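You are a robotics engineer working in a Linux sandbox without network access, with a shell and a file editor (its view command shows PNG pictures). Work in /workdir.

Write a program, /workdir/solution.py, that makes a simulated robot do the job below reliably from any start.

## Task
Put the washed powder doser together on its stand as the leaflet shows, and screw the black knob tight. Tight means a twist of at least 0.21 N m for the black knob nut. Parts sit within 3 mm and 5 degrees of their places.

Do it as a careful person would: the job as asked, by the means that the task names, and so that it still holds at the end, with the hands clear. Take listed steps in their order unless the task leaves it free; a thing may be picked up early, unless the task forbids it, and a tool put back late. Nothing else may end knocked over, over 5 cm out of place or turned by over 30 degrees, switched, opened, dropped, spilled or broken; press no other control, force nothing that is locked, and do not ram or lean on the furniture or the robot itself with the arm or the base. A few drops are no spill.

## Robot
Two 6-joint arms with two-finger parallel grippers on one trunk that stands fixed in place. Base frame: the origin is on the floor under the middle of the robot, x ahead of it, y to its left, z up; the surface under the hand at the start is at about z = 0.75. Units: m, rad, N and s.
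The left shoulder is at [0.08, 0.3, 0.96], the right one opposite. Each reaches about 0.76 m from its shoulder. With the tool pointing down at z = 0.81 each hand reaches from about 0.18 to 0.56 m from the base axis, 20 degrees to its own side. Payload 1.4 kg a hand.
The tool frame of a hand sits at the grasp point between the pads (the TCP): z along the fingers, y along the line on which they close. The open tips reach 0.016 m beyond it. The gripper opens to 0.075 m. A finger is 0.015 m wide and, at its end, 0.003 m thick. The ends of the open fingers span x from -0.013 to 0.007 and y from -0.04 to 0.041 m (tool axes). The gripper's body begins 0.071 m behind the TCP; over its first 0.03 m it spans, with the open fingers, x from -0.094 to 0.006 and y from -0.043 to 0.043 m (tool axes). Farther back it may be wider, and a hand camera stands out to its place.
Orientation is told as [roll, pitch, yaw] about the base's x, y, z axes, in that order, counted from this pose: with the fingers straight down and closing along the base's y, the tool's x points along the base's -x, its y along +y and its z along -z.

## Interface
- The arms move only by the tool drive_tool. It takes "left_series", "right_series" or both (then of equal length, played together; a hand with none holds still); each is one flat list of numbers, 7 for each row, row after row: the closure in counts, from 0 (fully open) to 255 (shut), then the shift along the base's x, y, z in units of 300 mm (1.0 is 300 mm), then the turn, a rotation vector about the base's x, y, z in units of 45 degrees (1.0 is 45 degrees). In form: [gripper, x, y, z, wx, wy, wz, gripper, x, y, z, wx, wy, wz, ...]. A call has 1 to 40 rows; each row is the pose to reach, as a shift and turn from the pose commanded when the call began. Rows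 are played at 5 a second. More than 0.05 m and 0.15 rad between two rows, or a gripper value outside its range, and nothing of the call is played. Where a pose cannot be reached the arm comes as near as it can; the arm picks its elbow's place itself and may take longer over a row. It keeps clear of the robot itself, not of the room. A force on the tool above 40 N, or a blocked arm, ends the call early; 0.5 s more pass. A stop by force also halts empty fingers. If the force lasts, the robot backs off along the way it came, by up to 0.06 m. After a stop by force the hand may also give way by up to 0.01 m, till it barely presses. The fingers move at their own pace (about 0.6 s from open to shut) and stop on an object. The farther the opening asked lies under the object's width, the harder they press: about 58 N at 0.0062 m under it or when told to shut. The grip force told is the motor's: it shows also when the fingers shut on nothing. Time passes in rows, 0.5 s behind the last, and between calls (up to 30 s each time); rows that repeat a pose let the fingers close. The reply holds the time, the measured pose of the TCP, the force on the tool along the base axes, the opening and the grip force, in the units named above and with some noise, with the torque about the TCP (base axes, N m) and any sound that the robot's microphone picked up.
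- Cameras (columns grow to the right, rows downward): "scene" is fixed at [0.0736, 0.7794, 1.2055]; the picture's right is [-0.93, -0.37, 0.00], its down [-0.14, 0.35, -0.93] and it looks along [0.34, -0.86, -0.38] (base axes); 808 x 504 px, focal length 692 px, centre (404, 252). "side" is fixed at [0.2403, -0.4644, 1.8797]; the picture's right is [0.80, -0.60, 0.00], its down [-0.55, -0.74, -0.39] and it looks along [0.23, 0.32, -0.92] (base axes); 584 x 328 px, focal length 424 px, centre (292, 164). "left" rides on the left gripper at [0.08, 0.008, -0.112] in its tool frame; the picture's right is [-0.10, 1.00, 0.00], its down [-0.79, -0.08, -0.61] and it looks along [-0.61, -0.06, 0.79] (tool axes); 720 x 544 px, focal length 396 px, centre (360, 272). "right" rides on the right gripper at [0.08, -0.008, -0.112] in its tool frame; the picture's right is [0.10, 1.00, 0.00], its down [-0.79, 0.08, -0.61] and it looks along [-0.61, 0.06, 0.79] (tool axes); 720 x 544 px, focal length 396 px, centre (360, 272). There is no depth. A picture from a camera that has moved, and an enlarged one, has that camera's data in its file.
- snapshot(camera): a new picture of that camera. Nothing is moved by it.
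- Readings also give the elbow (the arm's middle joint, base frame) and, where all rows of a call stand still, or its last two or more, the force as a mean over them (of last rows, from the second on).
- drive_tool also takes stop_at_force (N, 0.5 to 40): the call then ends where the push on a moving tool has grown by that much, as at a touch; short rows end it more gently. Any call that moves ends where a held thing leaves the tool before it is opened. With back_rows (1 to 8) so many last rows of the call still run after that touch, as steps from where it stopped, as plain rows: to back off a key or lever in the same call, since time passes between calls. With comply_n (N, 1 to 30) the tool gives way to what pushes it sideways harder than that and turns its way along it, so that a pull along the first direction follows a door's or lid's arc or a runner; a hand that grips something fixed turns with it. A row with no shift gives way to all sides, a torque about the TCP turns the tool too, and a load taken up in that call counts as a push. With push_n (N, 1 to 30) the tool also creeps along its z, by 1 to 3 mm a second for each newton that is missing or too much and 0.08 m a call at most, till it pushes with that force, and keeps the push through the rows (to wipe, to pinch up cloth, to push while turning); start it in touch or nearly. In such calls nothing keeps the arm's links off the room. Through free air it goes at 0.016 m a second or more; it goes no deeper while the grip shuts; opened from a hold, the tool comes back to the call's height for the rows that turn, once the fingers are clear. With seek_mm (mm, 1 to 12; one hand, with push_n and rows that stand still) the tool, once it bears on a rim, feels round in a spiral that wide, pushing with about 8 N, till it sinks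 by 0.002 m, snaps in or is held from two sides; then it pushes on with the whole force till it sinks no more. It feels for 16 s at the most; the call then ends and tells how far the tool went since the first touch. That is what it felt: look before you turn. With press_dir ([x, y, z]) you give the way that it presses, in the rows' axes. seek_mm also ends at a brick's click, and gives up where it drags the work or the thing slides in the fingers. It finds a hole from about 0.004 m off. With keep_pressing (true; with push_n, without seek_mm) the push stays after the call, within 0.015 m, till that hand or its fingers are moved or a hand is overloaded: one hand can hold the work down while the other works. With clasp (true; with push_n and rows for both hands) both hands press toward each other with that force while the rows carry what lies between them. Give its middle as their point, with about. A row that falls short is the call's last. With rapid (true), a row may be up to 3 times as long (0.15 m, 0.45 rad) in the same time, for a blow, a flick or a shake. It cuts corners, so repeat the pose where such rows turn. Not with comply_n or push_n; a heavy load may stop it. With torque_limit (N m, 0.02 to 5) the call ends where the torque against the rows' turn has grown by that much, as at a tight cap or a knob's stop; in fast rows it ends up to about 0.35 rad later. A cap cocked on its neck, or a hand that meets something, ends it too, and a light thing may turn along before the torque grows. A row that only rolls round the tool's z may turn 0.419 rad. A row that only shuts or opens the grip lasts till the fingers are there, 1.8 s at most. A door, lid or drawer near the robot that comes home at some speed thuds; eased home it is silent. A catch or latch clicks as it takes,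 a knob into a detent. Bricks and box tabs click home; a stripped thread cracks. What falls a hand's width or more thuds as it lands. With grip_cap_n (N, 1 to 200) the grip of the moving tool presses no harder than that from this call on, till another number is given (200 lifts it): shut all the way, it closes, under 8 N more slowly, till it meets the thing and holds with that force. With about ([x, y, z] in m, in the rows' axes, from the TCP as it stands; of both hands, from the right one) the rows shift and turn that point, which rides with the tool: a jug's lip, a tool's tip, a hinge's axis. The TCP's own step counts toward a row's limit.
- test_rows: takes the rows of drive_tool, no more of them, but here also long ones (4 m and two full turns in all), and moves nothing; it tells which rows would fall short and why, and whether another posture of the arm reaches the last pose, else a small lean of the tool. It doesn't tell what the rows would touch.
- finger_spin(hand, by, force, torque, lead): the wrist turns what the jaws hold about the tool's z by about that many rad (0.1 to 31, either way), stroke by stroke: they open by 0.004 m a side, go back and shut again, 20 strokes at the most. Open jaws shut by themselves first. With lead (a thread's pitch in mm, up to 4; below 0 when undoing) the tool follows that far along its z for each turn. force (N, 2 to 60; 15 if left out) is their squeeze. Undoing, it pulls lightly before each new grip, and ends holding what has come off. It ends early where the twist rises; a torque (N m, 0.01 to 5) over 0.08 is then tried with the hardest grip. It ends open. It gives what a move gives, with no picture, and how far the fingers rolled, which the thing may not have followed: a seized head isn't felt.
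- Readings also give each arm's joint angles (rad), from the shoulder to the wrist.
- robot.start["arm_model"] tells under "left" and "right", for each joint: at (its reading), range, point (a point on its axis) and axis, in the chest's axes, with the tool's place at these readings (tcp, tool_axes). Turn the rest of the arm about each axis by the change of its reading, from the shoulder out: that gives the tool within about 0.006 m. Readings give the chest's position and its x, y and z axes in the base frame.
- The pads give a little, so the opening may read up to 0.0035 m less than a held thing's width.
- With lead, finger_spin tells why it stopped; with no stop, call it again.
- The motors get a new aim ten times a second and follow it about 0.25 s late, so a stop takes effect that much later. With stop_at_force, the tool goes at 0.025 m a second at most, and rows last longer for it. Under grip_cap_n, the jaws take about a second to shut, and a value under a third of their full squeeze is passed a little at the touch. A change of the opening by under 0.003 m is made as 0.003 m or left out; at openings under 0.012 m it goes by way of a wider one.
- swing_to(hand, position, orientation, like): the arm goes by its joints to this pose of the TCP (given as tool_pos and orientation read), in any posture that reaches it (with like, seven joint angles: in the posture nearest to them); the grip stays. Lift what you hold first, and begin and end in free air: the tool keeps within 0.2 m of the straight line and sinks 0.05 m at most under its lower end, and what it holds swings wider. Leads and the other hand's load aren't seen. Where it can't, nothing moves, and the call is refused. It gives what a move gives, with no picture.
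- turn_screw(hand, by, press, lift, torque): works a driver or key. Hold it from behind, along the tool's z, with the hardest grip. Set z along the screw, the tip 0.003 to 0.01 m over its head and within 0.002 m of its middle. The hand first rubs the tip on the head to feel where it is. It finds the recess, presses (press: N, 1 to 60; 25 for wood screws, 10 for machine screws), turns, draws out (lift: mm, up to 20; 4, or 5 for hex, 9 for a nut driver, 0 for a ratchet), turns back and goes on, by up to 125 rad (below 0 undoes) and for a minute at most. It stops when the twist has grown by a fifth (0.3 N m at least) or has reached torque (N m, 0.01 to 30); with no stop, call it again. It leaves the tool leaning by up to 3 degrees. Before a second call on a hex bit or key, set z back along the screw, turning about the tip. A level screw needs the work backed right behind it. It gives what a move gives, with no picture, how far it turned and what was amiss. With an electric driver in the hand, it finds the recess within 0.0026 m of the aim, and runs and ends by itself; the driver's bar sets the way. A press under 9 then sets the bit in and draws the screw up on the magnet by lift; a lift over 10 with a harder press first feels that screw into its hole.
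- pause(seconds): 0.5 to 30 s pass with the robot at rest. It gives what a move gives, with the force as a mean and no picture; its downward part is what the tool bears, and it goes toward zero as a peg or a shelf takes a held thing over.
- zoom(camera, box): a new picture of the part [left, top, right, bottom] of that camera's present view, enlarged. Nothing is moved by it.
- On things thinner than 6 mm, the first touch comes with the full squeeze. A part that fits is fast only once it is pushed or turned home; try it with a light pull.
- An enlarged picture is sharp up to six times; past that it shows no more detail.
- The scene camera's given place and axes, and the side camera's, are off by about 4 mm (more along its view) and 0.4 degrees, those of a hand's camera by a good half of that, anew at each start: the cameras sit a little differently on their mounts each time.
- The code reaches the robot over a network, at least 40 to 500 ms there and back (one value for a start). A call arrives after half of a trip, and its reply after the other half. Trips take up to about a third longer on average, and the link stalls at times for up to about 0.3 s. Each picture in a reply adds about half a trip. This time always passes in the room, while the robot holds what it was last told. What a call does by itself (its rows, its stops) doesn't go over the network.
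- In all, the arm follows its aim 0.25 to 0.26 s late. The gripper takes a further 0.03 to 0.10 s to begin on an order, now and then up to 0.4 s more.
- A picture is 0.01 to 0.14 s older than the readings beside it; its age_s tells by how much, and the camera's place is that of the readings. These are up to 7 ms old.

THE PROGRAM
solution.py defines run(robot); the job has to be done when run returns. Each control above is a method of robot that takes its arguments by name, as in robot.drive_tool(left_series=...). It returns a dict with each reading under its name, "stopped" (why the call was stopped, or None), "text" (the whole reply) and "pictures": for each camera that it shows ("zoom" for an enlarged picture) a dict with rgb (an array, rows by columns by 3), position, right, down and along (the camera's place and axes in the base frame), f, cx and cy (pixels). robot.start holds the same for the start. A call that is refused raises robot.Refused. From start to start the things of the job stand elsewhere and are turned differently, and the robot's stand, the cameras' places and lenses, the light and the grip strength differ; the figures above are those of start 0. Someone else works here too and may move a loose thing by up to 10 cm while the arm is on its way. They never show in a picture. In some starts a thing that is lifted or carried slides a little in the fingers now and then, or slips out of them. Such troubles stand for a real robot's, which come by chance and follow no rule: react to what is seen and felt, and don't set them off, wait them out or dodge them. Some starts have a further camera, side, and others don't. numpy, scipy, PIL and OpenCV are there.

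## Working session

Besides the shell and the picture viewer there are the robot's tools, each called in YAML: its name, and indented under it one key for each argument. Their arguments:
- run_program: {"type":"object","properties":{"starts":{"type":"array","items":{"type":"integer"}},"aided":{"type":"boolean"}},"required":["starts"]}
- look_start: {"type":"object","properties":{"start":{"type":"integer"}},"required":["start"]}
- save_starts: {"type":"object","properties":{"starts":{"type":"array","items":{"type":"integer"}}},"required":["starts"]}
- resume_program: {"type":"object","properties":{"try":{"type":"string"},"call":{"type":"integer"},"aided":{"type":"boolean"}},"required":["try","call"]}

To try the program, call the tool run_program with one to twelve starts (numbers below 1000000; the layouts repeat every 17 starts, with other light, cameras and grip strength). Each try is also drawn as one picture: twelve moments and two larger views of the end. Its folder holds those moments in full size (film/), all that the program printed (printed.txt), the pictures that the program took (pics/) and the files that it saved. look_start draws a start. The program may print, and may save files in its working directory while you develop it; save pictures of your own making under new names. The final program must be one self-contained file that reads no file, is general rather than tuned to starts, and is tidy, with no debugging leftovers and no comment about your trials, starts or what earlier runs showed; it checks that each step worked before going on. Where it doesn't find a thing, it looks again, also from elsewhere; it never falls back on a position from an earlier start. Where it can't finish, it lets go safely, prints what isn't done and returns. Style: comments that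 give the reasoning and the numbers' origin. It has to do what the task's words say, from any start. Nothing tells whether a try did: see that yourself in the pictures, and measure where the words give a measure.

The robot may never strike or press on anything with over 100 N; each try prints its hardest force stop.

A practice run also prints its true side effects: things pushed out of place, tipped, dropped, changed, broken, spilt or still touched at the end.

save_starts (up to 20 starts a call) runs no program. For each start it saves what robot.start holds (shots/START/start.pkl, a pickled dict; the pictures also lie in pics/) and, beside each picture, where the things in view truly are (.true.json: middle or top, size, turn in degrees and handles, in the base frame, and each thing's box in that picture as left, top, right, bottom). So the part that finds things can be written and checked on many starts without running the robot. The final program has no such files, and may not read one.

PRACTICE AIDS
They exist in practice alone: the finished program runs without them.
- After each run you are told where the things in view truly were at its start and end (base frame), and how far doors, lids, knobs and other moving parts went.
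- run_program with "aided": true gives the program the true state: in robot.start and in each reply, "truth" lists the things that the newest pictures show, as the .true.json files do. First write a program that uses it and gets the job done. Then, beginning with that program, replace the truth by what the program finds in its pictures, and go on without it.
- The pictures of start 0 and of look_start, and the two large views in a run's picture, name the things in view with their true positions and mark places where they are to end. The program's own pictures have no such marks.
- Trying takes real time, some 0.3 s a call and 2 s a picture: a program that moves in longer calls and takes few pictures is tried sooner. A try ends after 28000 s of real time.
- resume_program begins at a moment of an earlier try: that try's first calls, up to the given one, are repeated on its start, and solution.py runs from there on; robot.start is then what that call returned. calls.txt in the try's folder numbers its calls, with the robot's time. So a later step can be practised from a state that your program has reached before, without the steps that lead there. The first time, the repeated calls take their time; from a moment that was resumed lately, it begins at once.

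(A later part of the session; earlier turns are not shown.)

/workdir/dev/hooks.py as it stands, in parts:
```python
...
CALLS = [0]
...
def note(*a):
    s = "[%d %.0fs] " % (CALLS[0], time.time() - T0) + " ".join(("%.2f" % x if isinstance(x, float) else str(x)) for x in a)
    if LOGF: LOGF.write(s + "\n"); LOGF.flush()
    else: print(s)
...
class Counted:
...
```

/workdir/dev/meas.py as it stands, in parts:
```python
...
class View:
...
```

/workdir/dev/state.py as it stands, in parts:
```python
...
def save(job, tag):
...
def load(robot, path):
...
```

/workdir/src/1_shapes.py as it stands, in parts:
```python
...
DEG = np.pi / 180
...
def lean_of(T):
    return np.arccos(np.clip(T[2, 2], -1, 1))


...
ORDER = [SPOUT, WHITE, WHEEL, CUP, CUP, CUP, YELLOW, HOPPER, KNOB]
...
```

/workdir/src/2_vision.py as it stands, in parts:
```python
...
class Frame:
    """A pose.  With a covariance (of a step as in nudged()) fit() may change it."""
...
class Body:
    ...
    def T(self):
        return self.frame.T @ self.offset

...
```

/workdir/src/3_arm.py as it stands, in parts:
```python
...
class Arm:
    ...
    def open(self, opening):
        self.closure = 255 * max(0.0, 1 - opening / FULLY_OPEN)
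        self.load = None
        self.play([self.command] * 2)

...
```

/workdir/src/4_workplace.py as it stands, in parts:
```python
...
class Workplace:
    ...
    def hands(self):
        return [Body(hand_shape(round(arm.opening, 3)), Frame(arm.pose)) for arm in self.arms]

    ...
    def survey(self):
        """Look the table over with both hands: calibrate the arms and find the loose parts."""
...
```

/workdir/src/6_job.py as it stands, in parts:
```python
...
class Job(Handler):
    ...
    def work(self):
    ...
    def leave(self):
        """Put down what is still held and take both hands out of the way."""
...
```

```bash
cd /workdir && cat src/6_job.py; cat dev/state.py dev/build.py dev/off.py dev/util.py dev/r8.py dev/lg.sh
```

```text
# ------------------------------------------------------------------------------------------ job

TWIST = 0.38  # N m over the wrist's own friction: the 0.21 asked, and the reading's error
MOST_TRIES = 14  # for one step; standing a toppled part up takes up to five


def misfit(part, seat):
    """How far sideways a part is from fitting on what holds it at its seat."""
    turned = wrapped(yaw_of(part.T) - yaw_of(seat.T), part.kind.period) if part.kind.period else 0
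    return np.linalg.norm((part.T - seat.T)[:2, 3]) + 0.5 * part.kind.key * abs(turned)


def sits(part, seat):
    """Whether a part is within the task's 3 mm and 5 degrees of its seat, with a margin for the cameras."""
    miss, turned = (part.T - seat.T)[:3, 3], wrapped(yaw_of(part.T) - yaw_of(seat.T), part.kind.period or 1e-9)
    if part.kind is KNOB and miss[2] < 0:  # it may be some way down its thread
        miss[2] = min(0, miss[2] + THREAD)
    return np.linalg.norm(miss) < 2.2 * MM and lean_of(part.T) < 3 * DEG and abs(turned) < 3.5 * DEG


class Job(Handler):

    def __init__(self, robot):
        super().__init__(robot)
        self.tight = False

    # Watching a part at the stand

    def attend(self, watcher, part):
        """Bring the free hand's camera to where it sees the held part across the other's view."""
        worker = self.other(watcher)
        part.frame.T = worker.pose @ worker.grasp
        points, hiders = apply(part.T, part.shape.points[::3]), self.scene() + self.hands()
        hiders.pop(len(self.scene()) + self.arms.index(watcher))
        point, best = part.T[:3, 3] - UP * 0.015, (0, None)
        for turned, elevation, distance in itertools.product((-45, -30, -15, 0, 15), (22, 32), (0.28, 0.34, 0.42)):
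            azimuth = watcher.bearing(point) + watcher.side * turned * DEG
            T = viewpoint(watcher, point, azimuth, elevation * DEG, distance)
            q = watcher.angles(T)
            if q is not None and self.room(watcher, q, FULLY_OPEN) > 25 * MM:
                across = abs(heading(azimuth) @ worker.pose[:3, 1])
                merit = unhidden(points, apply(T, watcher.mount[:3, 3]), hiders).mean() * (0.3 + across) \
                    * (1 + elevation / 100 - distance) * (1.1 if np.abs(q - watcher.q).max() < 0.25 else 1)
                best = max(best, (merit, q), key=lambda choice: choice[0])
        if best[1] is None:
            raise Trouble("there is no place from which to watch the stand")
        if watcher.opening < FULLY_OPEN - 2 * MM:
            watcher.open(FULLY_OPEN)
        self.travel(watcher, best[1])

    def measure(self, part, arms, doubt, otherwise=()):
        """Fit a part at the stand, with the cameras, to the stand and to what is on it already.

        doubt is the covariance of its present pose; if it isn't there, it is looked for round the
        poses in otherwise.  Returns the share of its edges found.
        """
        middle = (apply(self.stand.T, [0, 0, 0.015]) + part.middle) / 2
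        views = [self.look(arm) if arm.load else self.look(arm, middle, 0.27) for arm in arms]
        built, scene = [body for body in self.built() if body is not part], self.scene() + [part]
        for view in views:
            register(view, built, scene)
        for wheel in built:
            if wheel.kind is WHEEL:  # nothing keeps it from turning
                wheel.frame.expect(wheel.T, spread(1e-6, 1e-6, 1e-6, 1 * DEG))
        expected = part.T  #dev

        def settle():
            slide(views, part, scene, grid(*[(2 * sd, MM) for sd in np.sqrt(np.diag(doubt))[:3]]), 0.7 * MM)
            part.frame.expect(part.T, doubt)
            return fit(views, [part, *built], scene, reaches=(5, 4, 3, 2, 2, 2))

        shares = settle()
        if shares[part][0] < GOOD_FIT + 0.1 and otherwise:
            first, found = shares, part.T
            slide(views, part, scene, grid(*[(14 * MM, 2 * MM)] * 3), 1.5 * MM, otherwise)
            shares = settle()
            note("wide", first[part][0], shares[part][0], show(part.T))  #dev
            if shares[part][0] < first[part][0]:
                shares, part.frame.T = first, found
        for body in [part, *built]:
            body.frame.covariance = None
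        note("measure", part.kind.name, show(inverse(self.stand.T) @ part.T), "sd", np.sqrt(np.diag(part.frame.posterior)) * 1000,  #dev
             "moved", step_between(expected, part.T) * 1000, [(round(float(s), 2), int(n)) for s, n in shares.values()], [step_between(v.frame.prior, v.frame.T) * 1000 for v in views])  #dev
        overlay(views, [part, *built], scene, "measure")  #dev
        for view in views:
            if shares[self.stand][0] > GOOD_FIT and not view.arm.touching:  # a push bends the arm
                self.sight(view)
        return shares[part][0]

    def watch(self, arm):
        """Find by both cameras where the held part is, and so how it sits in the fingers.

        Between two flat pads it can slide, swivel about the line on which they close, and roll
        about its own axis.
        """
        self.check_grip(arm)
        part, pads = arm.load, pose([0, 0, 10 * MM])
        part.frame.T = arm.pose @ arm.grasp
        rolls = np.arange(-12, 13, 4) * DEG if part.kind.period else [0]
        swivelled = [arm.pose @ pads @ pose(R=turn([0, angle, 0])) @ inverse(pads) @ arm.grasp @ spin(roll)
                     for angle in np.arange(-35, 36, 5) * DEG for roll in rolls]
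        doubt = spread(3 * MM, 3 * MM, 3 * DEG, 3 * DEG if part.kind.period else 1e-4)
        if self.measure(part, self.arms, doubt, swivelled) < GOOD_FIT - 0.1:
            raise Trouble("the %s can't be made out in the fingers" % part.kind.name)
        arm.grasp = inverse(arm.pose) @ part.T

    # Putting a part on

    def put_on(self, arm, seat):
        """Line the held part up over its seat and let it down."""
        part, kind = arm.load, arm.load.kind

        def above(height):
            return shifted(seat.T, UP * (kind.entry + height)) @ inverse(arm.grasp)

        self.travel(arm, arm.angles(above(22 * MM), slack=0.03))
        self.check_grip(arm)
        self.attend(self.other(arm), part)
        arm.arrive(above(8 * MM), within=2 * MM, tries=2)
        for attempt in range(12):
            self.watch(arm)
            note("lined up?", step_between(part.T, seat.T) * 1000, "aside", misfit(part, seat) * 1000)  #dev
            # The chamfers take up about 1.5 mm; the longer it takes, the more is left to the wiggle.
            if misfit(part, seat) < (1.2 + 0.12 * attempt) * MM and lean_of(part.T) < (1.2 + 0.15 * attempt) * DEG:
                if self.lower(arm, seat) and (kind is not KNOB or self.start_thread(arm, seat)):
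                    return
                arm.move(shifted(arm.pose, UP * max((above(8 * MM) - arm.pose)[2, 3], 0)))
                self.watch(arm)
            if misfit(part, seat) > 6 * MM or lean_of(part.T) > 4 * DEG:  # it has shifted in the fingers
                if any(arm.angles(above(up), arm.q, slack=0.03) is None for up in (-kind.entry, 15 * MM)) or gap(
                        apply(above(8 * MM - kind.entry), hand_points(round(arm.opening, 3))), self.obstacles()) < 0:
                    raise Trouble("the %s sits too crooked in the fingers" % kind.name)
                arm.move(shifted(arm.pose, UP * 10 * MM))
                arm.move(above(15 * MM))
            arm.arrive(above(5 * MM), tries=2)
        raise Trouble("the %s would not go in" % kind.name)

    def lower(self, arm, seat):
        """Let the held part down onto its seat.  Returns whether it is seen to have got there.

        On a rim a hard push would only swivel it in the fingers.  Once it is seen to have entered,
        it may take 8 N to overcome the friction of the fit.
        """
        part, kind = arm.load, arm.load.kind
        # The fingertips may land on the stand before the part does; it slides the rest.
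        floor = max(0, 2 * MM - gap(apply(seat.T @ inverse(arm.grasp), hand_points(round(arm.opening, 3))), self.built()))

        def height():
            return (arm.pose @ arm.grasp - seat.T)[2, 3]

        def slides(wanted):
            arm.move(shifted(arm.pose, UP * (wanted - height())), pace=0.005, touching=True)
            self.check_grip(arm)
            stalled_at = height()
            note("lowered", wanted * 1000, height() * 1000, "floor", floor * 1000)  #dev
            if stalled_at > max(wanted + 2.5 * MM, floor + 1.5 * MM):
                arm.wiggle(7 * MM, 4 * MM)
                self.check_grip(arm)
                note("wiggled", 7, stalled_at * 1000, height() * 1000)  #dev
            return wanted > 0 and height() < max(wanted + 2.5 * MM, stalled_at - 3 * MM)

        for push in (0, 14 * MM, 24 * MM, 24 * MM, 24 * MM):
            if push:
                arm.wiggle(push, 4 * MM)
                note("wiggled", push * 1000, height() * 1000)  #dev
            if push or slides(kind.entry - 5.5 * MM):
                while slides(height() - 12 * MM if height() > 17 * MM else -3 * MM):
                    pass
            self.watch(arm)
            lean = lean_of(part.T)
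            note("entered?", height() * 1000, misfit(part, seat) * 1000, lean / DEG)  #dev
            if height() + kind.key * lean > kind.entry - MM or misfit(part, seat) > 2 * MM or lean > 4 * DEG:
                return False
            if height() < floor + 1.5 * MM:
                return True
        return False

    def swing(self, arm, axis, T, angle, touching):
        """Carry the tool from the pose T counterclockwise round the vertical through a point."""
        path = [arm.q]
        for turned in np.linspace(0, angle, 2 + int(abs(angle) / 0.13))[1:]:
            path.append(arm.angles(upright(axis, turned) @ pose(-axis) @ T, path[-1], slack=0.045))
            if path[-1] is None:
                raise Trouble("the %s hand can't turn so far" % arm.name)
        arm.follow(path[1:], touching)

    def true_up(self, arm):
        """Turn the wheel, by itself or by the top plate, till one of its holes is right over the spout."""
        for _ in range(3):
            error = wrapped(yaw_of(self.stand.T) - yaw_of(arm.load.T), WHEEL.period)
            note("true up", error / DEG)  #dev
            if abs(error) < 2 * DEG:
                return
            self.swing(arm, self.stand.T[:3, 3], arm.pose, error, touching=True)
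            self.watch(arm)

    # The knob

    def sweep(self, arm, tilt):
        """The longest clockwise run of azimuths in which the open hand can be at the knob."""
        top, grip = apply(self.stand.T, KNOB.seat), KNOB.grips[0]
        obstacles = [body for body in self.obstacles() if body.kind is not KNOB]
        points = hand_points(opening_for(2 * grip[0]))

        def possible(azimuth):
            high, low = (upright(top + UP * up, azimuth) @ holding(grip, tilt) for up in (5 * MM, -THREAD))
            return arm.angles(high, slack=-0.08) is not None \
                and gap(apply(low, points) + np.outer(points[:, 2] > 0, UP * 4 * MM), obstacles) > 7 * MM

        azimuths = arm.bearing(top) + np.arange(80, -81, -4) * DEG
        return max((list(run) for ok, run in itertools.groupby(azimuths, possible) if ok), key=len, default=[])

    def start_thread(self, arm, seat):
        """Give the held knob its first turn, pressing lightly.  Returns whether it sits square."""
        self.clear(self.other(arm))
        T = arm.pose
        azimuth, tilt = np.arctan2(T[1, 2], T[0, 2]), np.arccos(-T[2, 2])
        angle = min([azimuth, *self.sweep(arm, tilt)]) - azimuth
        self.swing(arm, seat.T[:3, 3], shifted(T, -UP * 3 * MM), angle, touching=True)
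        self.check_grip(arm)
        knob = Body(KNOB.shape, Frame(seat.T), kind=KNOB)
        share = self.measure(knob, [arm], spread(0.7 * MM, 3 * MM, 2 * DEG, 1e-4))
        if share > GOOD_FIT and knob.T[2, 3] < seat.T[2, 3] + 1.5 * MM and lean_of(knob.T) < 3 * DEG:
            return True
        self.swing(arm, seat.T[:3, 3], arm.pose, -angle, touching=True)  # in case the thread has caught
        arm.move(shifted(T, UP * 15 * MM))
        self.attend(self.other(arm), arm.load)
        return False

    def tighten(self):
        """Screw the knob down, stroke by stroke.

        Out there the fingers can't point straight down, so the wrist can't spin the knob;
        instead the tilted hand swings round the post, lets go, and swings back.
        """
        knob, grip = self.fitted[-1], KNOB.grips[0]
        post, opening = apply(self.stand.T, KNOB.seat - UP * THREAD), opening_for(2 * grip[0])
        arm, tilt, azimuths = max(((arm, tilt, self.sweep(arm, tilt)) for arm in self.arms
                                   for tilt in np.arange(40, 66, 5) * DEG), key=lambda way: min(len(way[2]), 26))
        if len(azimuths) < 6:
            raise Impasse("no hand has room to turn the knob")
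        stroke = min(azimuths[0] - azimuths[-1], 85 * DEG)
        first = (azimuths[0] + azimuths[-1] + stroke) / 2
        advance, left, frictions = LEAD * stroke / (2 * np.pi), knob.T[2, 3] - post[2], []
        note("TIGHTEN", arm.name, tilt / DEG, first / DEG, stroke / DEG)  #dev

        def at(turned, lower=0.0):
            return upright(post + UP * (max(left, 0) - lower), first - turned) @ holding(grip, tilt)

        self.clear(self.other(arm))
        arm.open(opening)
        self.travel(arm, arm.angles(backed(at(stroke / 2), 0.7), slack=0.045))
        arm.move(at(stroke / 2))
        self.swing(arm, post, at(stroke / 2), stroke / 2, touching=False)
        for count in range(int(2 * THREAD / advance)):
            knob.frame.T = upright(post + UP * left)
            if count % 5 == 0 or left < 3 * advance:
                if self.measure(knob, [arm], spread(0.2 * MM, 2 * MM, 0.5 * DEG, 1e-4)) > GOOD_FIT:
                    note("LEFT", left * 1000, (knob.T[2, 3] - post[2]) * 1000)  #dev
                    left = knob.T[2, 3] - post[2]
            # While the knob runs free the grip is light, so that it would slip before it strips.
            # Then the twist is read every 8 degrees, in which it grows by about 0.15 N m.
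            free = left > advance + 0.25 * MM
            self.grasp(arm, knob, 2 * grip[0], GRIP_FORCE * (1 if free else 1.5))
            steps = np.linspace(0, stroke, 2 if free else 2 + int(stroke / (8 * DEG)))
            for before, after in zip(steps, steps[1:]):
                self.swing(arm, post, at(before, 1.5 * MM), before - after, touching=True)
                if left < 1.5 * MM and arm.torque[2] - np.median(frictions or [0.05]) > TWIST:
                    note("TIGHT", arm.torque[2], np.median(frictions))  #dev
                    self.tight = True
                    return self.let_go(arm)
                if free:
                    frictions.append(arm.torque[2])
            left = max(left - advance, 0)
            arm.open(opening)
            self.swing(arm, post, at(stroke), stroke, touching=False)
        self.withdraw(arm)
        raise Impasse("the knob turns without coming tight")

    # The whole job

    def accept(self, part, seat):
        """Count a part as fitted.  The wheel's turn is its own; the others' poses are their seats'."""
        if part.kind is WHEEL:
            seat = Body(WHEEL.shape, Frame(upright(seat.T[:3, 3], yaw_of(part.T))), kind=WHEEL)
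        self.fitted.append(seat)
        self.tried = []
        self.calibrate()

    def assemble(self, kind):
        """Put one part in its place and see that it is there, or at least bring it a step nearer."""
        parts, seats = [part for part in self.loose if part.kind is kind], self.seats(kind)
        for part, seat in itertools.product(parts, seats):
            if sits(part, seat):  # it has dropped into place
                self.loose.remove(part)
                return self.accept(part, seat)
        # One that has come to lie on the stand is in the way of the others.
        parts, seat = [part for part in parts if part.T[2, 3] > TABLE + STAND_HEIGHT / 2] or parts, seats[0]
        options = [(plan, part) for part in parts for plan in self.plans(part, part.T, [seat.T])]
        if not options:
            plan = self.detour(parts[0], seat)
            self.pick(parts[0], plan)
            return self.set_down(plan.arm, plan.goal)
        plan, part = min(options, key=lambda option: option[0].cost)
        seat.offset = inverse(seat.frame.T) @ plan.goal
        self.pick(part, plan)
        self.put_on(plan.arm, seat)
        if kind in (WHEEL, YELLOW):
            self.true_up(plan.arm)
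        self.let_go(plan.arm)
        if kind is not KNOB:  # that is looked at again and again while it is screwed down
            share = self.measure(part, self.arms, spread(2.5 * MM, 3 * MM, 2 * DEG, 3 * DEG if kind.period else 1e-4))
            note("SEATED", kind.name, step_between(seat.T, part.T) * 1000, share)  #dev
            if share < GOOD_FIT - 0.1 or not sits(part, seat):
                raise self.lose(part, "is not seated")
        self.accept(part, seat)

    def go_on(self):
        """Do the next thing that the state of the job calls for."""
        for arm in self.arms:
            if arm.load:  # it wouldn't go on; it is taken afresh
                return self.put_away(arm)
        if len(self.fitted) == len(ORDER):
            return self.tighten()
        kind = ORDER[len(self.fitted)]
        if self.lost or not any(part.kind is kind for part in self.loose):
            self.search(kind)
        self.assemble(kind)

    def work(self):
        tries, why = collections.Counter(), "it was moved about to no avail"
        while not self.tight:
            step = len(self.fitted)
            tries[step] += 1
            if tries[step] > MOST_TRIES:
                raise Impasse(why)
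            try:
                self.go_on()
            except Trouble as trouble:
                why = str(trouble)
                note("TROUBLE", trouble)  #dev
            if len(self.fitted) > step: save(self, str(len(self.fitted)))  #dev

    def leave(self):
        """Put down what is still held and take both hands out of the way."""
        for arm in self.arms:
            if arm.load:
                with contextlib.suppress(Trouble, Impasse):
                    self.put_away(arm)
        for arm in self.arms:
            if self.stand and not arm.load:
                self.clear(arm)


def run(robot):
    job = Job(robot)
    try:
        job.survey()
        job.search(ORDER[0])
        job.work()
    except (Trouble, Impasse, robot.Refused) as reason:
        undone = ["put on the " + kind.name for kind in ORDER[len(job.fitted):]] + ["tighten the knob"]
        print("Stopped: %s. Not done: %s." % (reason, ", ".join(undone)))
    with contextlib.suppress(robot.Refused):
        job.leave()
KINDS = {k.name: k for k in ORDER}
def save(job, tag):
    if os.environ.get("OFFLINE"): return
    wheel = next((b for b in job.fitted if b.kind is WHEEL), None)
    B = lambda b: b and (b.kind.name, b.frame.T, b.offset, bool(wheel and b is not wheel and b.frame is wheel.frame))
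    D = dict(calls=CALLS[0], stand=job.stand.T, loose=[B(b) for b in job.loose], fitted=[B(b) for b in job.fitted], lost=B(job.lost),
             sight=[(job.arms.index(s[0]), *s[1:]) for s in job.sightings], start={k: v for k, v in job.arms[0].robot.start.items()},
             arms=[{k: (B(v) if k == "load" else v) for k, v in vars(a).items() if k not in ("robot", "lens")} for a in job.arms])
    D["start"] = dict(D["start"], pictures={k: v for k, v in D["start"]["pictures"].items() if k in ("left", "right")})
    pickle.dump(D, open("state_%s.pkl" % tag, "wb"))
    note("CHECKPOINT", tag, "call", CALLS[0])
def load(robot, path):
    D = pickle.load(open(path, "rb"))
    robot = Counted(robot); robot.start = D["start"]; CALLS[0] = D["calls"]
    job = Job(robot)
    def B(b):
        if not b: return b
        if len(b) == 2: return Body(KINDS[b[0]].shape, Frame(b[1]), kind=KINDS[b[0]])
        return Body(KINDS[b[0]].shape, next(x.frame for x in job.fitted if x.kind is WHEEL) if b[3] else Frame(b[1]), b[2], KINDS[b[0]])
    job.stand = Body(STAND, Frame(D["stand"])); job.backdrop = Body(BACKDROP, job.stand.frame)
    job.loose = [B(b) for b in D["loose"]]; job.lost = B(D.get("lost"))
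    for b in D["fitted"]: job.fitted.append(B(b))
    job.sightings = [(job.arms[s[0]], *s[1:]) for s in D["sight"]]
    for a, d in zip(job.arms, D["arms"]):
        vars(a).update(d); a.load = B(a.load)
    return job
import sys, glob, re
"""build.py [final] | build.py extra.py  -> solution.py"""
src = "\n\n".join(open(f).read().rstrip("\n") + "\n" for f in sorted(glob.glob("/workdir/src/*.py")))
if sys.argv[1:2] == ["final"]:
    src = "".join(l for l in src.splitlines(True) if not l.rstrip().endswith("#dev"))
else:
    src += "\n\n" + open("/workdir/dev/hooks.py").read()
    for f in sys.argv[1:]:
        src += "\n\n" + open(f).read()
open("/workdir/solution.py", "w").write(src)
compile(src, "solution.py", "exec")
print(len(src.splitlines()), "lines")
import os, glob
os.environ["OFFLINE"] = "1"
for _f in sorted(glob.glob("/workdir/src/*.py")) + ["/workdir/dev/hooks.py"]:
    exec(compile(open(_f).read(), _f, "exec"))
class Fake:
    Refused = RuntimeError
    def __init__(s, n): s.start = pickle.load(open(f"/workdir/shots/{n}/start.pkl", "rb"))
import json
from PIL import Image
class R: Refused=RuntimeError; start=None
def pic(path):
    p=json.load(open(path+'.json')); p['rgb']=np.array(Image.open(path+'.png').convert('RGB')); return p
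def view_of(job,path,arm=None,opening=None):
    p=pic(path); arm=arm or job.arms['right' in path]
    T=camera_pose(p)@inverse(arm.given_mount)
    q=arm.unchain(T,arm.q)
    if q is None or arm.leeway(q)<-.3: q=arm.unchain(T,arm.angles(T,slack=1))
    arm.q=q
    if opening: arm.opening=opening
    return View(p,Frame(arm.pose@arm.mount),arm,job.hands())
import traceback, random
DROPS = {}
def inject(job, rng):
    """dev only: let the held part fall at chosen moments, as a slip would"""
    follow = Arm.follow
    def dropping(arm, path, touching=False, **o):
        if arm.load and len(path) > 12 and DROPS.get(arm.load.kind) and not getattr(arm.load, "safe", 0):
            DROPS[arm.load.kind] -= 1
            k = rng.randrange(len(path) // 4, 3 * len(path) // 4)
            arm.play([q + arm.centre for q in path[:k]])
            load = arm.load; arm.closure = 255 * max(0, 1 - (arm.opening + .006) / .075)
            arm.play([q + arm.centre for q in path[k:k + 3]]); arm.play([arm.command] * 2)
            arm.closure = 255.; arm.play([arm.command] * 4)
            note("INJECTED DROP", load.kind.name, show(arm.pose @ arm.grasp))
            return "left"
        return follow(arm, path, touching, **o)
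    Arm.follow = dropping
def run(robot):
    global TRUTH
    TRUTH = True
    job = Job(Counted(robot))
    seed = int(abs(robot.start["left_tool_pos"][0]) * 1e4) + int(abs(robot.start["right_tool_pos"][1]) * 1e4)
    DROPS.update({SPOUT: 1, CUP: 1, KNOB: 1, HOPPER: 1})
    inject(job, random.Random(seed))
    try:
        job.survey(); job.search(ORDER[0]); save(job, "0")
        for kind in (SPOUT, CUP, KNOB, HOPPER):
            try:
                part = next(p for p in job.loose if p.kind is kind)
                goal = job.stand.T @ pose(kind.seat + [0, -0.04 * (kind is CUP), 0])
                plan = next(job.plans(part, part.T, [goal]))
                job.pick(part, plan)
                job.travel(plan.arm, plan.arm.angles(shifted(plan.goal @ plan.hold, UP * (kind.entry + .022)), slack=.03))
                job.check_grip(plan.arm)
            except Trouble as t: note("TROUBLE", t)
            for k in range(7):
                try:
                    if any(a.load for a in job.arms): job.put_away(next(a for a in job.arms if a.load))
                    if job.lost:
                        save(job, "lost%d" % CALLS[0]); job.search(kind)
                    part = [p for p in job.loose if p.kind is kind][-1]
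                    if lean_of(part.T) < 10 * DEG and part.T[2, 3] < .78: break
                    save(job, "det%d" % CALLS[0])
                    plan = job.detour(part, Body(kind.shape, Frame(goal)))
                    job.pick(part, plan); job.set_down(plan.arm, plan.goal)
                except Trouble as t: note("TROUBLE", t)
                except Impasse as t: note("IMPASSE", t); break
            job.arms[0].robot.snapshot(camera="scene")
    except Exception:
        note(traceback.format_exc()); print(traceback.format_exc()[-300:])
#!/bin/bash
# lg.sh run start [from] [to] [width]
grep -v "  drive\|    truth" /workdir/runs/$1_start$2/log.txt | awk -v a=${3:-0} -v b=${4:-9999} '{n=substr($1,2)+0; if(n>=a&&n<=b)print}' | sed -E 's/ sd \[[^]]*\]//; s/arrive (left|right) \[[^]]*\]/arrive/' | cut -c1-${5:-170}
```

```bash
cd /workdir && cat dev/hooks.py; ls runs | tail -30; ls runs/018_start3 | head -80; ls shots | head -50; du -sh runs shots; free -m; nproc
```

```text
# ---- development hooks
import pickle, time, os
np.set_printoptions(suppress=True, precision=1, linewidth=220, floatmode="fixed")
LOGF = open("log.txt", "a") if not os.environ.get("OFFLINE") else None
CALLS = [0]
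T0 = time.time()
def note(*a):
    s = "[%d %.0fs] " % (CALLS[0], time.time() - T0) + " ".join(("%.2f" % x if isinstance(x, float) else str(x)) for x in a)
    if LOGF: LOGF.write(s + "\n"); LOGF.flush()
    else: print(s)
def note_call(arm, reply, n):
    t = reply["text"]
    extra = [l for l in t.split("\n") if any(w in l.lower() for w in ("sound", "reach", "stop", "thud", "click", "crack", "slip", "left the"))]
    T = arm.pose
    note("  drive", arm.name, n, "t=%.0f" % reply.get("clock", -1), T[:3, 3] * 1000, "w=%.1f" % (arm.opening * 1000), "lead", (arm.command - arm.q) * 1000,
         "F", np.array(reply[arm.name + "_ft_force"]), "Mz %.2f" % arm.torque[2], reply["stopped"] or "", " | ".join(extra)[:300])
def show(T): return "%s yaw %.1f lean %.1f" % (T[:3, 3] * 1000, yaw_of(T) / DEG, lean_of(T) / DEG)
def overlay(views, bodies, scene, tag):
    ims = []
    for view in views:
        im = cv2.resize(np.ascontiguousarray(view.rgb[..., ::-1]), None, fx=1.5, fy=1.5, interpolation=cv2.INTER_CUBIC)
        for k, b in enumerate(bodies):
            p, _ = visible_edges(view, b, list(bodies) + [s for s in scene if s not in bodies])
            for u in view.project(apply(b.T, p)):
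                cv2.circle(im, tuple(int(x) for x in ((u + .5) * 1.5 - .5) * 16), 14, (0, 0, 255) if b.kind else (0, 255, 0), -1, cv2.LINE_AA, 4)
        ims.append(cv2.resize(im[::-1, ::-1], (int(im.shape[1] * 816 / im.shape[0]), 816)))
    cv2.imwrite("ov_%03d_%s.jpg" % (CALLS[0], tag.replace(" ", "_")), np.hstack(ims))
class Counted:
    def __init__(self, robot):
        self.r = robot; self.start = robot.start; self.Refused = robot.Refused; self.replies = []
    def __getattr__(self, name):
        f = getattr(self.r, name)
        def call(**k):
            CALLS[0] += 1
            r = f(**k)
            if "truth" in r and name in ("snapshot", "zoom") and TRUTH:
                note("    truth", "; ".join("%s %d,%d,%d y%d t%d" % (t["name"].split()[-1] if "plate" not in t["name"] else t["name"].split()[0], *(round(x * 1000) for x in t["centre"]), t["yaw"], t["tilt"]) for t in r["truth"] if "leaf" not in t["name"]))
            return r
        return call
    def __reduce__(self): return (int, ())
TRUTH = False
013_start1
013_start2
013_start3
013_start4
013_start5
013_start7
014_start4
015_start10
015_start11
015_start12
015_start13
015_start14
015_start15
015_start16
015_start19
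015_start20
015_start6
015_start8
015_start9
016_start10
016_start11
016_start12
016_start13
016_start16
016_start8
017_start0
018_start1
018_start3
018_start6
018_start9
calls.txt
film.png
log.txt
ov_031_recheck.jpg
ov_033_recheck.jpg
ov_035_recheck.jpg
ov_051_adopt.jpg
ov_054_adopt.jpg
ov_055_adopt.jpg
ov_058_recheck.jpg
ov_060_recheck.jpg
ov_062_recheck.jpg
ov_064_recheck.jpg
ov_066_recheck.jpg
ov_076_recheck.jpg
ov_078_recheck.jpg
ov_080_recheck.jpg
ov_091_recheck.jpg
ov_093_recheck.jpg
ov_095_recheck.jpg
ov_108_adopt.jpg
ov_112_recheck.jpg
ov_114_recheck.jpg
ov_116_recheck.jpg
ov_131_adopt.jpg
ov_134_adopt.jpg
ov_135_adopt.jpg
ov_136_adopt.jpg
ov_139_adopt.jpg
ov_140_adopt.jpg
ov_141_adopt.jpg
ov_144_adopt.jpg
ov_145_adopt.jpg
ov_146_adopt.jpg
ov_149_adopt.jpg
ov_150_adopt.jpg
ov_151_adopt.jpg
ov_154_adopt.jpg
ov_155_adopt.jpg
ov_156_adopt.jpg
ov_159_adopt.jpg
ov_160_adopt.jpg
ov_161_adopt.jpg
ov_164_adopt.jpg
ov_165_adopt.jpg
ov_166_adopt.jpg
ov_169_adopt.jpg
ov_170_adopt.jpg
ov_171_adopt.jpg
ov_175_adopt.jpg
ov_176_adopt.jpg
ov_177_adopt.jpg
ov_180_adopt.jpg
ov_181_adopt.jpg
ov_182_adopt.jpg
ov_185_adopt.jpg
ov_186_adopt.jpg
ov_187_adopt.jpg
ov_190_adopt.jpg
ov_191_adopt.jpg
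ov_192_adopt.jpg
ov_195_adopt.jpg
ov_196_adopt.jpg
ov_197_adopt.jpg
ov_200_adopt.jpg
ov_201_adopt.jpg
ov_202_adopt.jpg
ov_205_adopt.jpg
ov_206_adopt.jpg
ov_207_adopt.jpg
ov_210_adopt.jpg
ov_211_adopt.jpg
ov_212_adopt.jpg
ov_215_adopt.jpg
ov_216_adopt.jpg
ov_217_adopt.jpg
ov_221_recheck.jpg
ov_223_recheck.jpg
ov_225_recheck.jpg
ov_227_recheck.jpg
0
1
10
11
12
13
14
15
16
2
3
4
5
6
7
8
9
940M	runs
100M	shots
               total        used        free      shared  buff/cache   available
Mem:            3984         299        3751          13         114        3685
Swap:              0           0           0
2
```

```bash
cd /workdir && cat > dev/r2.py <<'EOF'
import traceback
def keep_views(job):
    """dev only: keep the views that are taken while something is lost or toppled"""
    look = job.look
    def looking(arm, *a, **k):
        v = look(arm, *a, **k)
        if job.lost or any(lean_of(b.T) > 10 * DEG or b.T[2, 3] > .79 for b in job.loose):
            pickle.dump(dict(png=cv2.imencode(".png", v.rgb)[1], f=v.f, cx=v.centre[0] + .5, cy=v.centre[1] + .5, T=v.frame.T, arm=job.arms.index(arm),
                             qs=[x.q for x in job.arms], openings=[x.opening for x in job.arms]), open("view_%03d.pkl" % CALLS[0], "wb"))
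        return v
    job.look = looking
    search = job.search
    def searching(kind):
        if job.lost: save(job, "lost%d" % CALLS[0])
        return search(kind)
    job.search = searching
def run(robot):
    global TRUTH
    TRUTH = True
    job = Job(Counted(robot))
    keep_views(job)
    try:
        try:
            job.survey(); job.search(ORDER[0]); save(job, "0")
            job.work()
            print("DONE")
        except (Trouble, Impasse) as t:
            note("IMPASSE", t); print("IMPASSE", t)
        job.leave()
    except Exception:
        note(traceback.format_exc()); print(traceback.format_exc()[-300:])
EOF
cat >> dev/util.py <<'EOF'
def kept(job, path):
    d = pickle.load(open(path, "rb"))
    for a, q, o in zip(job.arms, d["qs"], d["openings"]): a.q, a.opening = q, o
    return View(dict(rgb=cv2.imdecode(d["png"], 1), f=d["f"], cx=d["cx"], cy=d["cy"]), Frame(d["T"]), job.arms[d["arm"]], job.hands())
EOF
python3 dev/build.py dev/state.py dev/r2.py
```

```text
2126 lines
```

run_program:
  starts: [8,10,12,14,19,21]
  aided: true

```text
start 8: the program ran to its end; ended at 1676 s after 843 calls; force stops 0; side effects: none; picture: runs/019_start8/film.png
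truly, at the start (base frame, m): outlet spout middle [0.384, 0.065, 0.772], turned -80.0 degrees; white wear plate middle [0.584, 0.12, 0.765], turned -56.0 degrees; blue cup wheel middle [0.454, 0.215, 0.762], turned -80.0 degrees; measuring cup middle [0.395, -0.19, 0.768], turned -64.0 degrees; measuring cup middle [0.485, -0.226, 0.768], turned -84.0 degrees; measuring cup middle [0.375, -0.349, 0.768], turned -118.0 degrees; yellow top plate middle [0.564, -0.338, 0.764], turned -109.0 degrees; powder hopper middle [0.48, -0.5, 0.791], turned 4.0 degrees; black knob nut middle [0.41, -0.081, 0.761], turned 77.0 degrees; leaflet middle [0.722, -0.422, 0.899], turned -91.0 degrees; berry powder tub middle [0.73, 0.248, 0.806], turned -94.0 degrees; orange powder tub middle [0.729, 0.123, 0.806], turned -106.0 degrees
truly, at the end (base frame, m): outlet spout middle [0.532, -0.1, 0.821], turned -110.0 degrees; white wear plate middle [0.572, -0.1, 0.85], turned -91.0 degrees; blue cup wheel middle [0.572, -0.1, 0.855], turned -91.0 degrees; measuring cup middle [0.592, -0.135, 0.861], turned -75.0 degrees; measuring cup middle [0.593, -0.066, 0.861], turned -64.0 degrees; measuring cup middle [0.532, -0.099, 0.861], turned -88.0 degrees; yellow top plate middle [0.572, -0.1, 0.881], turned -92.0 degrees; powder hopper middle [0.611, -0.101, 0.921], turned 89.0 degrees; black knob nut middle [0.611, -0.187, 0.897], turned 75.0 degrees
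IMPASSE the black knob nut was not between the fingers

start 10: the program ran to its end; ended at 876 s after 421 calls; force stops 0; side effects: none; picture: runs/019_start10/film.png
truly, at the start (base frame, m): outlet spout middle [0.449, 0.012, 0.772], turned -67.0 degrees; white wear plate middle [0.589, 0.009, 0.765], turned -68.0 degrees; blue cup wheel middle [0.475, 0.14, 0.762], turned -89.0 degrees; measuring cup middle [0.453, -0.204, 0.768], turned -78.0 degrees; measuring cup middle [0.358, -0.37, 0.768], turned -108.0 degrees; measuring cup middle [0.303, -0.456, 0.768], turned -87.0 degrees; yellow top plate middle [0.497, -0.413, 0.764], turned -120.0 degrees; powder hopper middle [0.441, -0.597, 0.791], turned -4.0 degrees; black knob nut middle [0.389, -0.062, 0.761], turned 117.0 degrees; leaflet middle [0.641, -0.532, 0.899], turned -101.0 degrees; berry powder tub middle [0.757, 0.119, 0.806], turned -103.0 degrees
truly, at the end (base frame, m): outlet spout middle [0.502, -0.191, 0.821], turned -97.0 degrees; white wear plate middle [0.541, -0.197, 0.85], turned -100.0 degrees; blue cup wheel middle [0.542, -0.197, 0.855], turned -100.0 degrees; measuring cup middle [0.556, -0.235, 0.861], turned -60.0 degrees; measuring cup middle [0.568, -0.166, 0.861], turned -28.0 degrees; measuring cup middle [0.503, -0.19, 0.861], turned -48.0 degrees; yellow top plate middle [0.542, -0.198, 0.881], turned -100.0 degrees; powder hopper middle [0.58, -0.205, 0.921], turned 80.0 degrees; black knob nut middle [0.565, -0.289, 0.897], turned 109.0 degrees; leaflet middle [0.641, -0.532, 0.899], turned -101.0 degrees
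DONE

start 12: the program ran to its end; ended at 1098 s after 532 calls; force stops 0; side effects: none; picture: runs/019_start12/film.png
truly, at the start (base frame, m): outlet spout middle [0.392, 0.223, 0.772], turned -107.0 degrees; white wear plate middle [0.541, 0.275, 0.765], turned -42.0 degrees; blue cup wheel middle [0.407, 0.351, 0.762], turned -58.0 degrees; measuring cup middle [0.486, -0.101, 0.768], turned -64.0 degrees; measuring cup middle [0.452, -0.052, 0.768], turned -61.0 degrees; measuring cup middle [0.479, -0.188, 0.768], turned -108.0 degrees; yellow top plate middle [0.628, -0.178, 0.764], turned -93.0 degrees; powder hopper middle [0.611, -0.358, 0.791], turned 17.0 degrees; black knob nut middle [0.374, 0.119, 0.761], turned 91.0 degrees; orange powder tub middle [0.681, 0.311, 0.806], turned -92.0 degrees; berry powder tub middle [0.654, 0.433, 0.806], turned -80.0 degrees; leaflet middle [0.797, -0.242, 0.899], turned -78.0 degrees
truly, at the end (base frame, m): outlet spout middle [0.539, 0.049, 0.821], turned -119.0 degrees; white wear plate middle [0.579, 0.058, 0.85], turned -77.0 degrees; blue cup wheel middle [0.579, 0.058, 0.855], turned -78.0 degrees; measuring cup middle [0.606, 0.028, 0.861], turned -51.0 degrees; measuring cup middle [0.591, 0.096, 0.861], turned -78.0 degrees; measuring cup middle [0.539, 0.05, 0.861], turned -173.0 degrees; yellow top plate middle [0.579, 0.058, 0.881], turned -78.0 degrees; powder hopper middle [0.618, 0.067, 0.921], turned 102.0 degrees; black knob nut middle [0.636, -0.017, 0.897], turned 69.0 degrees; berry powder tub middle [0.654, 0.433, 0.806], turned -80.0 degrees; orange powder tub middle [0.681, 0.311, 0.806], turned -92.0 degrees
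DONE

start 14: the program ran to its end; ended at 846 s after 366 calls; force stops 0; side effects: pd cover is still touched; picture: runs/019_start14/film.png
truly, at the start (base frame, m): outlet spout middle [0.359, 0.153, 0.772], turned -63.0 degrees; white wear plate middle [0.549, 0.249, 0.765], turned -44.0 degrees; blue cup wheel middle [0.442, 0.32, 0.762], turned -73.0 degrees; measuring cup middle [0.412, -0.041, 0.768], turned -90.0 degrees; measuring cup middle [0.491, -0.182, 0.768], turned -101.0 degrees; measuring cup middle [0.455, -0.293, 0.768], turned -96.0 degrees; yellow top plate middle [0.622, -0.187, 0.764], turned -102.0 degrees; powder hopper middle [0.6, -0.375, 0.791], turned -5.0 degrees; black knob nut middle [0.406, 0.091, 0.761], turned 125.0 degrees; berry powder tub middle [0.666, 0.404, 0.806], turned -82.0 degrees; orange powder tub middle [0.69, 0.282, 0.806], turned -94.0 degrees; leaflet middle [0.793, -0.254, 0.899], turned -79.0 degrees
truly, at the end (base frame, m): outlet spout middle [0.542, 0.023, 0.821], turned -94.0 degrees; white wear plate middle [0.581, 0.031, 0.85], turned -79.0 degrees; blue cup wheel middle [0.581, 0.031, 0.855], turned -79.0 degrees; measuring cup middle [0.595, 0.069, 0.861], turned -100.0 degrees; measuring cup middle [0.607, 0.001, 0.861], turned -90.0 degrees; measuring cup middle [0.543, 0.024, 0.861], turned -67.0 degrees; yellow top plate middle [0.582, 0.032, 0.953], turned -80.0 degrees; powder hopper middle [0.6, -0.375, 0.791], turned -5.0 degrees; black knob nut middle [0.406, 0.091, 0.761], turned 125.0 degrees; orange powder tub middle [0.69, 0.282, 0.806], turned -94.0 degrees; leaflet middle [0.793, -0.254, 0.899], turned -79.0 degrees; berry powder tub middle [0.666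, 0.404, 0.806], turned -82.0 degrees
IMPASSE there is no place to put the yellow top plate down

start 19: the program ran to its end; ended at 873 s after 423 calls; force stops 0; side effects: none; picture: runs/019_start19/film.png
truly, at the start (base frame, m): outlet spout middle [0.39, 0.008, 0.772], turned -117.0 degrees; white wear plate middle [0.596, 0.026, 0.765], turned -67.0 degrees; blue cup wheel middle [0.526, 0.135, 0.762], turned -98.0 degrees; measuring cup middle [0.402, -0.249, 0.768], turned -89.0 degrees; measuring cup middle [0.339, -0.374, 0.768], turned -123.0 degrees; measuring cup middle [0.364, -0.435, 0.768], turned -101.0 degrees; yellow top plate middle [0.493, -0.403, 0.764], turned -122.0 degrees; powder hopper middle [0.386, -0.537, 0.791], turned -23.0 degrees; black knob nut middle [0.389, -0.106, 0.761], turned 67.0 degrees; leaflet middle [0.63, -0.488, 0.899], turned -101.0 degrees; berry powder tub middle [0.764, 0.124, 0.806], turned -105.0 degrees
truly, at the end (base frame, m): outlet spout middle [0.503, -0.18, 0.821], turned -140.0 degrees; white wear plate middle [0.543, -0.188, 0.85], turned -102.0 degrees; blue cup wheel middle [0.542, -0.189, 0.855], turned -101.0 degrees; measuring cup middle [0.569, -0.158, 0.861], turned -82.0 degrees; measuring cup middle [0.503, -0.181, 0.861], turned -96.0 degrees; measuring cup middle [0.555, -0.227, 0.861], turned 172.0 degrees; yellow top plate middle [0.542, -0.188, 0.881], turned -101.0 degrees; powder hopper middle [0.581, -0.196, 0.921], turned 78.0 degrees; black knob nut middle [0.564, -0.28, 0.897], turned 65.0 degrees; leaflet middle [0.63, -0.488, 0.899], turned -101.0 degrees
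DONE

start 21: the program ran to its end; ended at 1185 s after 651 calls; force stops 0; side effects: none; picture: runs/019_start21/film.png
truly, at the start (base frame, m): outlet spout middle [0.483, 0.1, 0.772], turned -80.0 degrees; white wear plate middle [0.56, 0.265, 0.765], turned -42.0 degrees; blue cup wheel middle [0.421, 0.337, 0.762], turned -61.0 degrees; measuring cup middle [0.442, -0.009, 0.768], turned -71.0 degrees; measuring cup middle [0.463, -0.156, 0.768], turned -86.0 degrees; measuring cup middle [0.524, -0.241, 0.768], turned -86.0 degrees; yellow top plate middle [0.636, -0.17, 0.764], turned -94.0 degrees; powder hopper middle [0.61, -0.33, 0.791], turned 21.0 degrees; black knob nut middle [0.428, 0.1, 0.761], turned 106.0 degrees; berry powder tub middle [0.672, 0.424, 0.806], turned -80.0 degrees; orange powder tub middle [0.7, 0.302, 0.806], turned -92.0 degrees; leaflet middle [0.822, -0.229, 0.899], turned -77.0 degrees
truly, at the end (base frame, m): outlet spout middle [0.561, 0.039, 0.821], turned -75.0 degrees; white wear plate middle [0.6, 0.048, 0.85], turned -77.0 degrees; blue cup wheel middle [0.601, 0.047, 0.855], turned -78.0 degrees; measuring cup middle [0.628, 0.018, 0.861], turned -67.0 degrees; measuring cup middle [0.613, 0.086, 0.861], turned -83.0 degrees; measuring cup middle [0.562, 0.039, 0.861], turned -65.0 degrees; yellow top plate middle [0.6, 0.048, 0.881], turned -78.0 degrees; powder hopper middle [0.639, 0.057, 0.921], turned 103.0 degrees; black knob nut middle [0.658, -0.027, 0.897], turned 61.0 degrees; berry powder tub middle [0.672, 0.424, 0.806], turned -80.0 degrees; orange powder tub middle [0.7, 0.302, 0.806], turned -92.0 degrees
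DONE
```

```bash
cd /workdir; for s in 8 10 12 14 19 21; do echo "== $s"; grep -h "TROUBLE\|IMPASSE\|FOUND\|wide\|left the tool\|TIGHT " runs/019_start$s/log.txt | cut -c1-150 | head -24; done
```

```text
== 8
[88 326s] wide 0.17 0.77 [580.5 -96.3 890.1] yaw -94.7 lean 8.5
[128 431s] TROUBLE the right hand can't get round the blue cup wheel
[137 463s]   drive left 7 t=255 [452.3 220.0 813.2] w=0.0 lead [ -1.0 -14.2  -6.3   6.7   0.5   2.5] F [ 0.5  0.0 -1.1] Mz -0.01 stopped in row 7 (lef
[140 469s] TROUBLE the blue cup wheel slipped out of the fingers
[178 630s] wide 0.25 0.93 [581.0 -96.4 862.5] yaw 31.0 lean 4.9
[297 1194s] wide 0.69 0.69 [539.9 -97.0 843.6] yaw 30.0 lean 1.7
[400 1558s] wide 0.32 0.93 [620.0 -96.5 881.2] yaw 90.4 lean 2.0
[594 2262s]   drive right 4 t=1103 [ 587.3 -181.9  893.9] w=0.0 lead [ 36.9 -10.0 -38.8 -31.4 179.8  74.6] F [-0.2  0.2  0.6] Mz 0.02 stopped in row 2
[604 2307s]   drive right 4 t=1119 [ 597.2 -198.5  916.7] w=0.0 lead [  12.7  -17.0   23.2 -126.3   -1.1   67.8] F [1.6 0.6 0.7] Mz 0.00 stopped in ro
[617 2369s]   drive right 4 t=1140 [ 596.1 -209.2  890.5] w=0.0 lead [  31.8  -73.4   31.4 -164.8   -3.9  129.9] F [-1.8  0.7  0.0] Mz -0.03 stopped i
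[631 2429s] TROUBLE the black knob nut was not between the fingers
[637 2451s] FOUND black knob nut [ 620.6 -183.6  886.2] yaw -140.0 lean 0.1 [ 620.6 -183.6  897.2] 0.82
[645 2477s] TROUBLE the black knob nut was not between the fingers
[651 2501s] FOUND black knob nut [ 621.3 -185.5  886.8] yaw -0.2 lean 0.7 [ 621.3 -185.3  897.8] 0.84
[659 2532s] TROUBLE the black knob nut is no longer where it was seen
[665 2558s] FOUND black knob nut [ 620.4 -183.5  886.1] yaw -0.2 lean 0.0 [ 620.4 -183.5  897.1] 0.83
[673 2580s] TROUBLE the black knob nut was not between the fingers
[679 2603s] FOUND black knob nut [ 621.9 -185.2  886.3] yaw -0.2 lean 0.6 [ 621.8 -185.1  897.3] 0.84
[687 2628s] TROUBLE the black knob nut is no longer where it was seen
[693 2647s] FOUND black knob nut [ 620.3 -183.6  886.0] yaw -0.2 lean 0.1 [ 620.3 -183.6  897.0] 0.81
[701 2673s] TROUBLE the black knob nut was not between the fingers
[707 2699s] FOUND black knob nut [ 620.2 -183.5  886.2] yaw -0.0 lean 0.2 [ 620.2 -183.4  897.2] 0.83
[715 2722s] TROUBLE the black knob nut was not between the fingers
[721 2748s] FOUND black knob nut [ 621.3 -185.5  886.2] yaw -0.1 lean 0.5 [ 621.2 -185.4  897.2] 0.82
== 10
[234 912s] TROUBLE the powder hopper is no longer where it was seen
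[237 922s] FOUND powder hopper [ 347.4 -630.4  753.9] yaw 174.0 lean 1.1 [ 347.7 -629.7  794.9] 0.89
[417 1648s] TIGHT 0.50 0.05
== 12
[187 776s]   drive right 22 t=408 [ 408.3 -202.9  845.7] w=0.5 lead [  394.4   724.3 -1418.2   685.2   106.6   149.8] F [ 0.9  0.6 -1.1] Mz 0.01 stopp
[190 784s] TROUBLE the measuring cup slipped out of the fingers
[194 797s] FOUND measuring cup [ 409.8 -131.9  749.7] yaw 0.0 lean 0.2 [ 409.7 -131.9  767.3] 0.93
[381 1511s] wide 0.69 0.69 [622.5 -18.7 893.7] yaw -6.5 lean 1.0
[528 2079s] TIGHT 0.44 0.05
== 14
[285 1367s] wide 0.27 0.97 [573.3  24.2 889.7] yaw 40.2 lean 3.2
[363 1663s] TROUBLE the yellow top plate would not go in
[364 1669s] IMPASSE there is no place to put the yellow top plate down
== 19
[148 569s]   drive right 19 t=322 [ 415.6 -390.3  857.3] w=0.0 lead [ 389.7  474.2 -988.0  557.5   94.5  292.2] F [ 0.1 -0.6 -0.1] Mz 0.03 stopped in 
[151 576s] TROUBLE the measuring cup slipped out of the fingers
[155 589s] FOUND measuring cup [ 364.4 -303.8  750.9] yaw 0.0 lean 0.2 [ 364.4 -303.7  768.5] 0.89
[419 1655s] TIGHT 0.48 0.06
== 21
[390 1421s] TROUBLE the yellow top plate would not go in
[647 2302s] TIGHT 0.48 0.07
```

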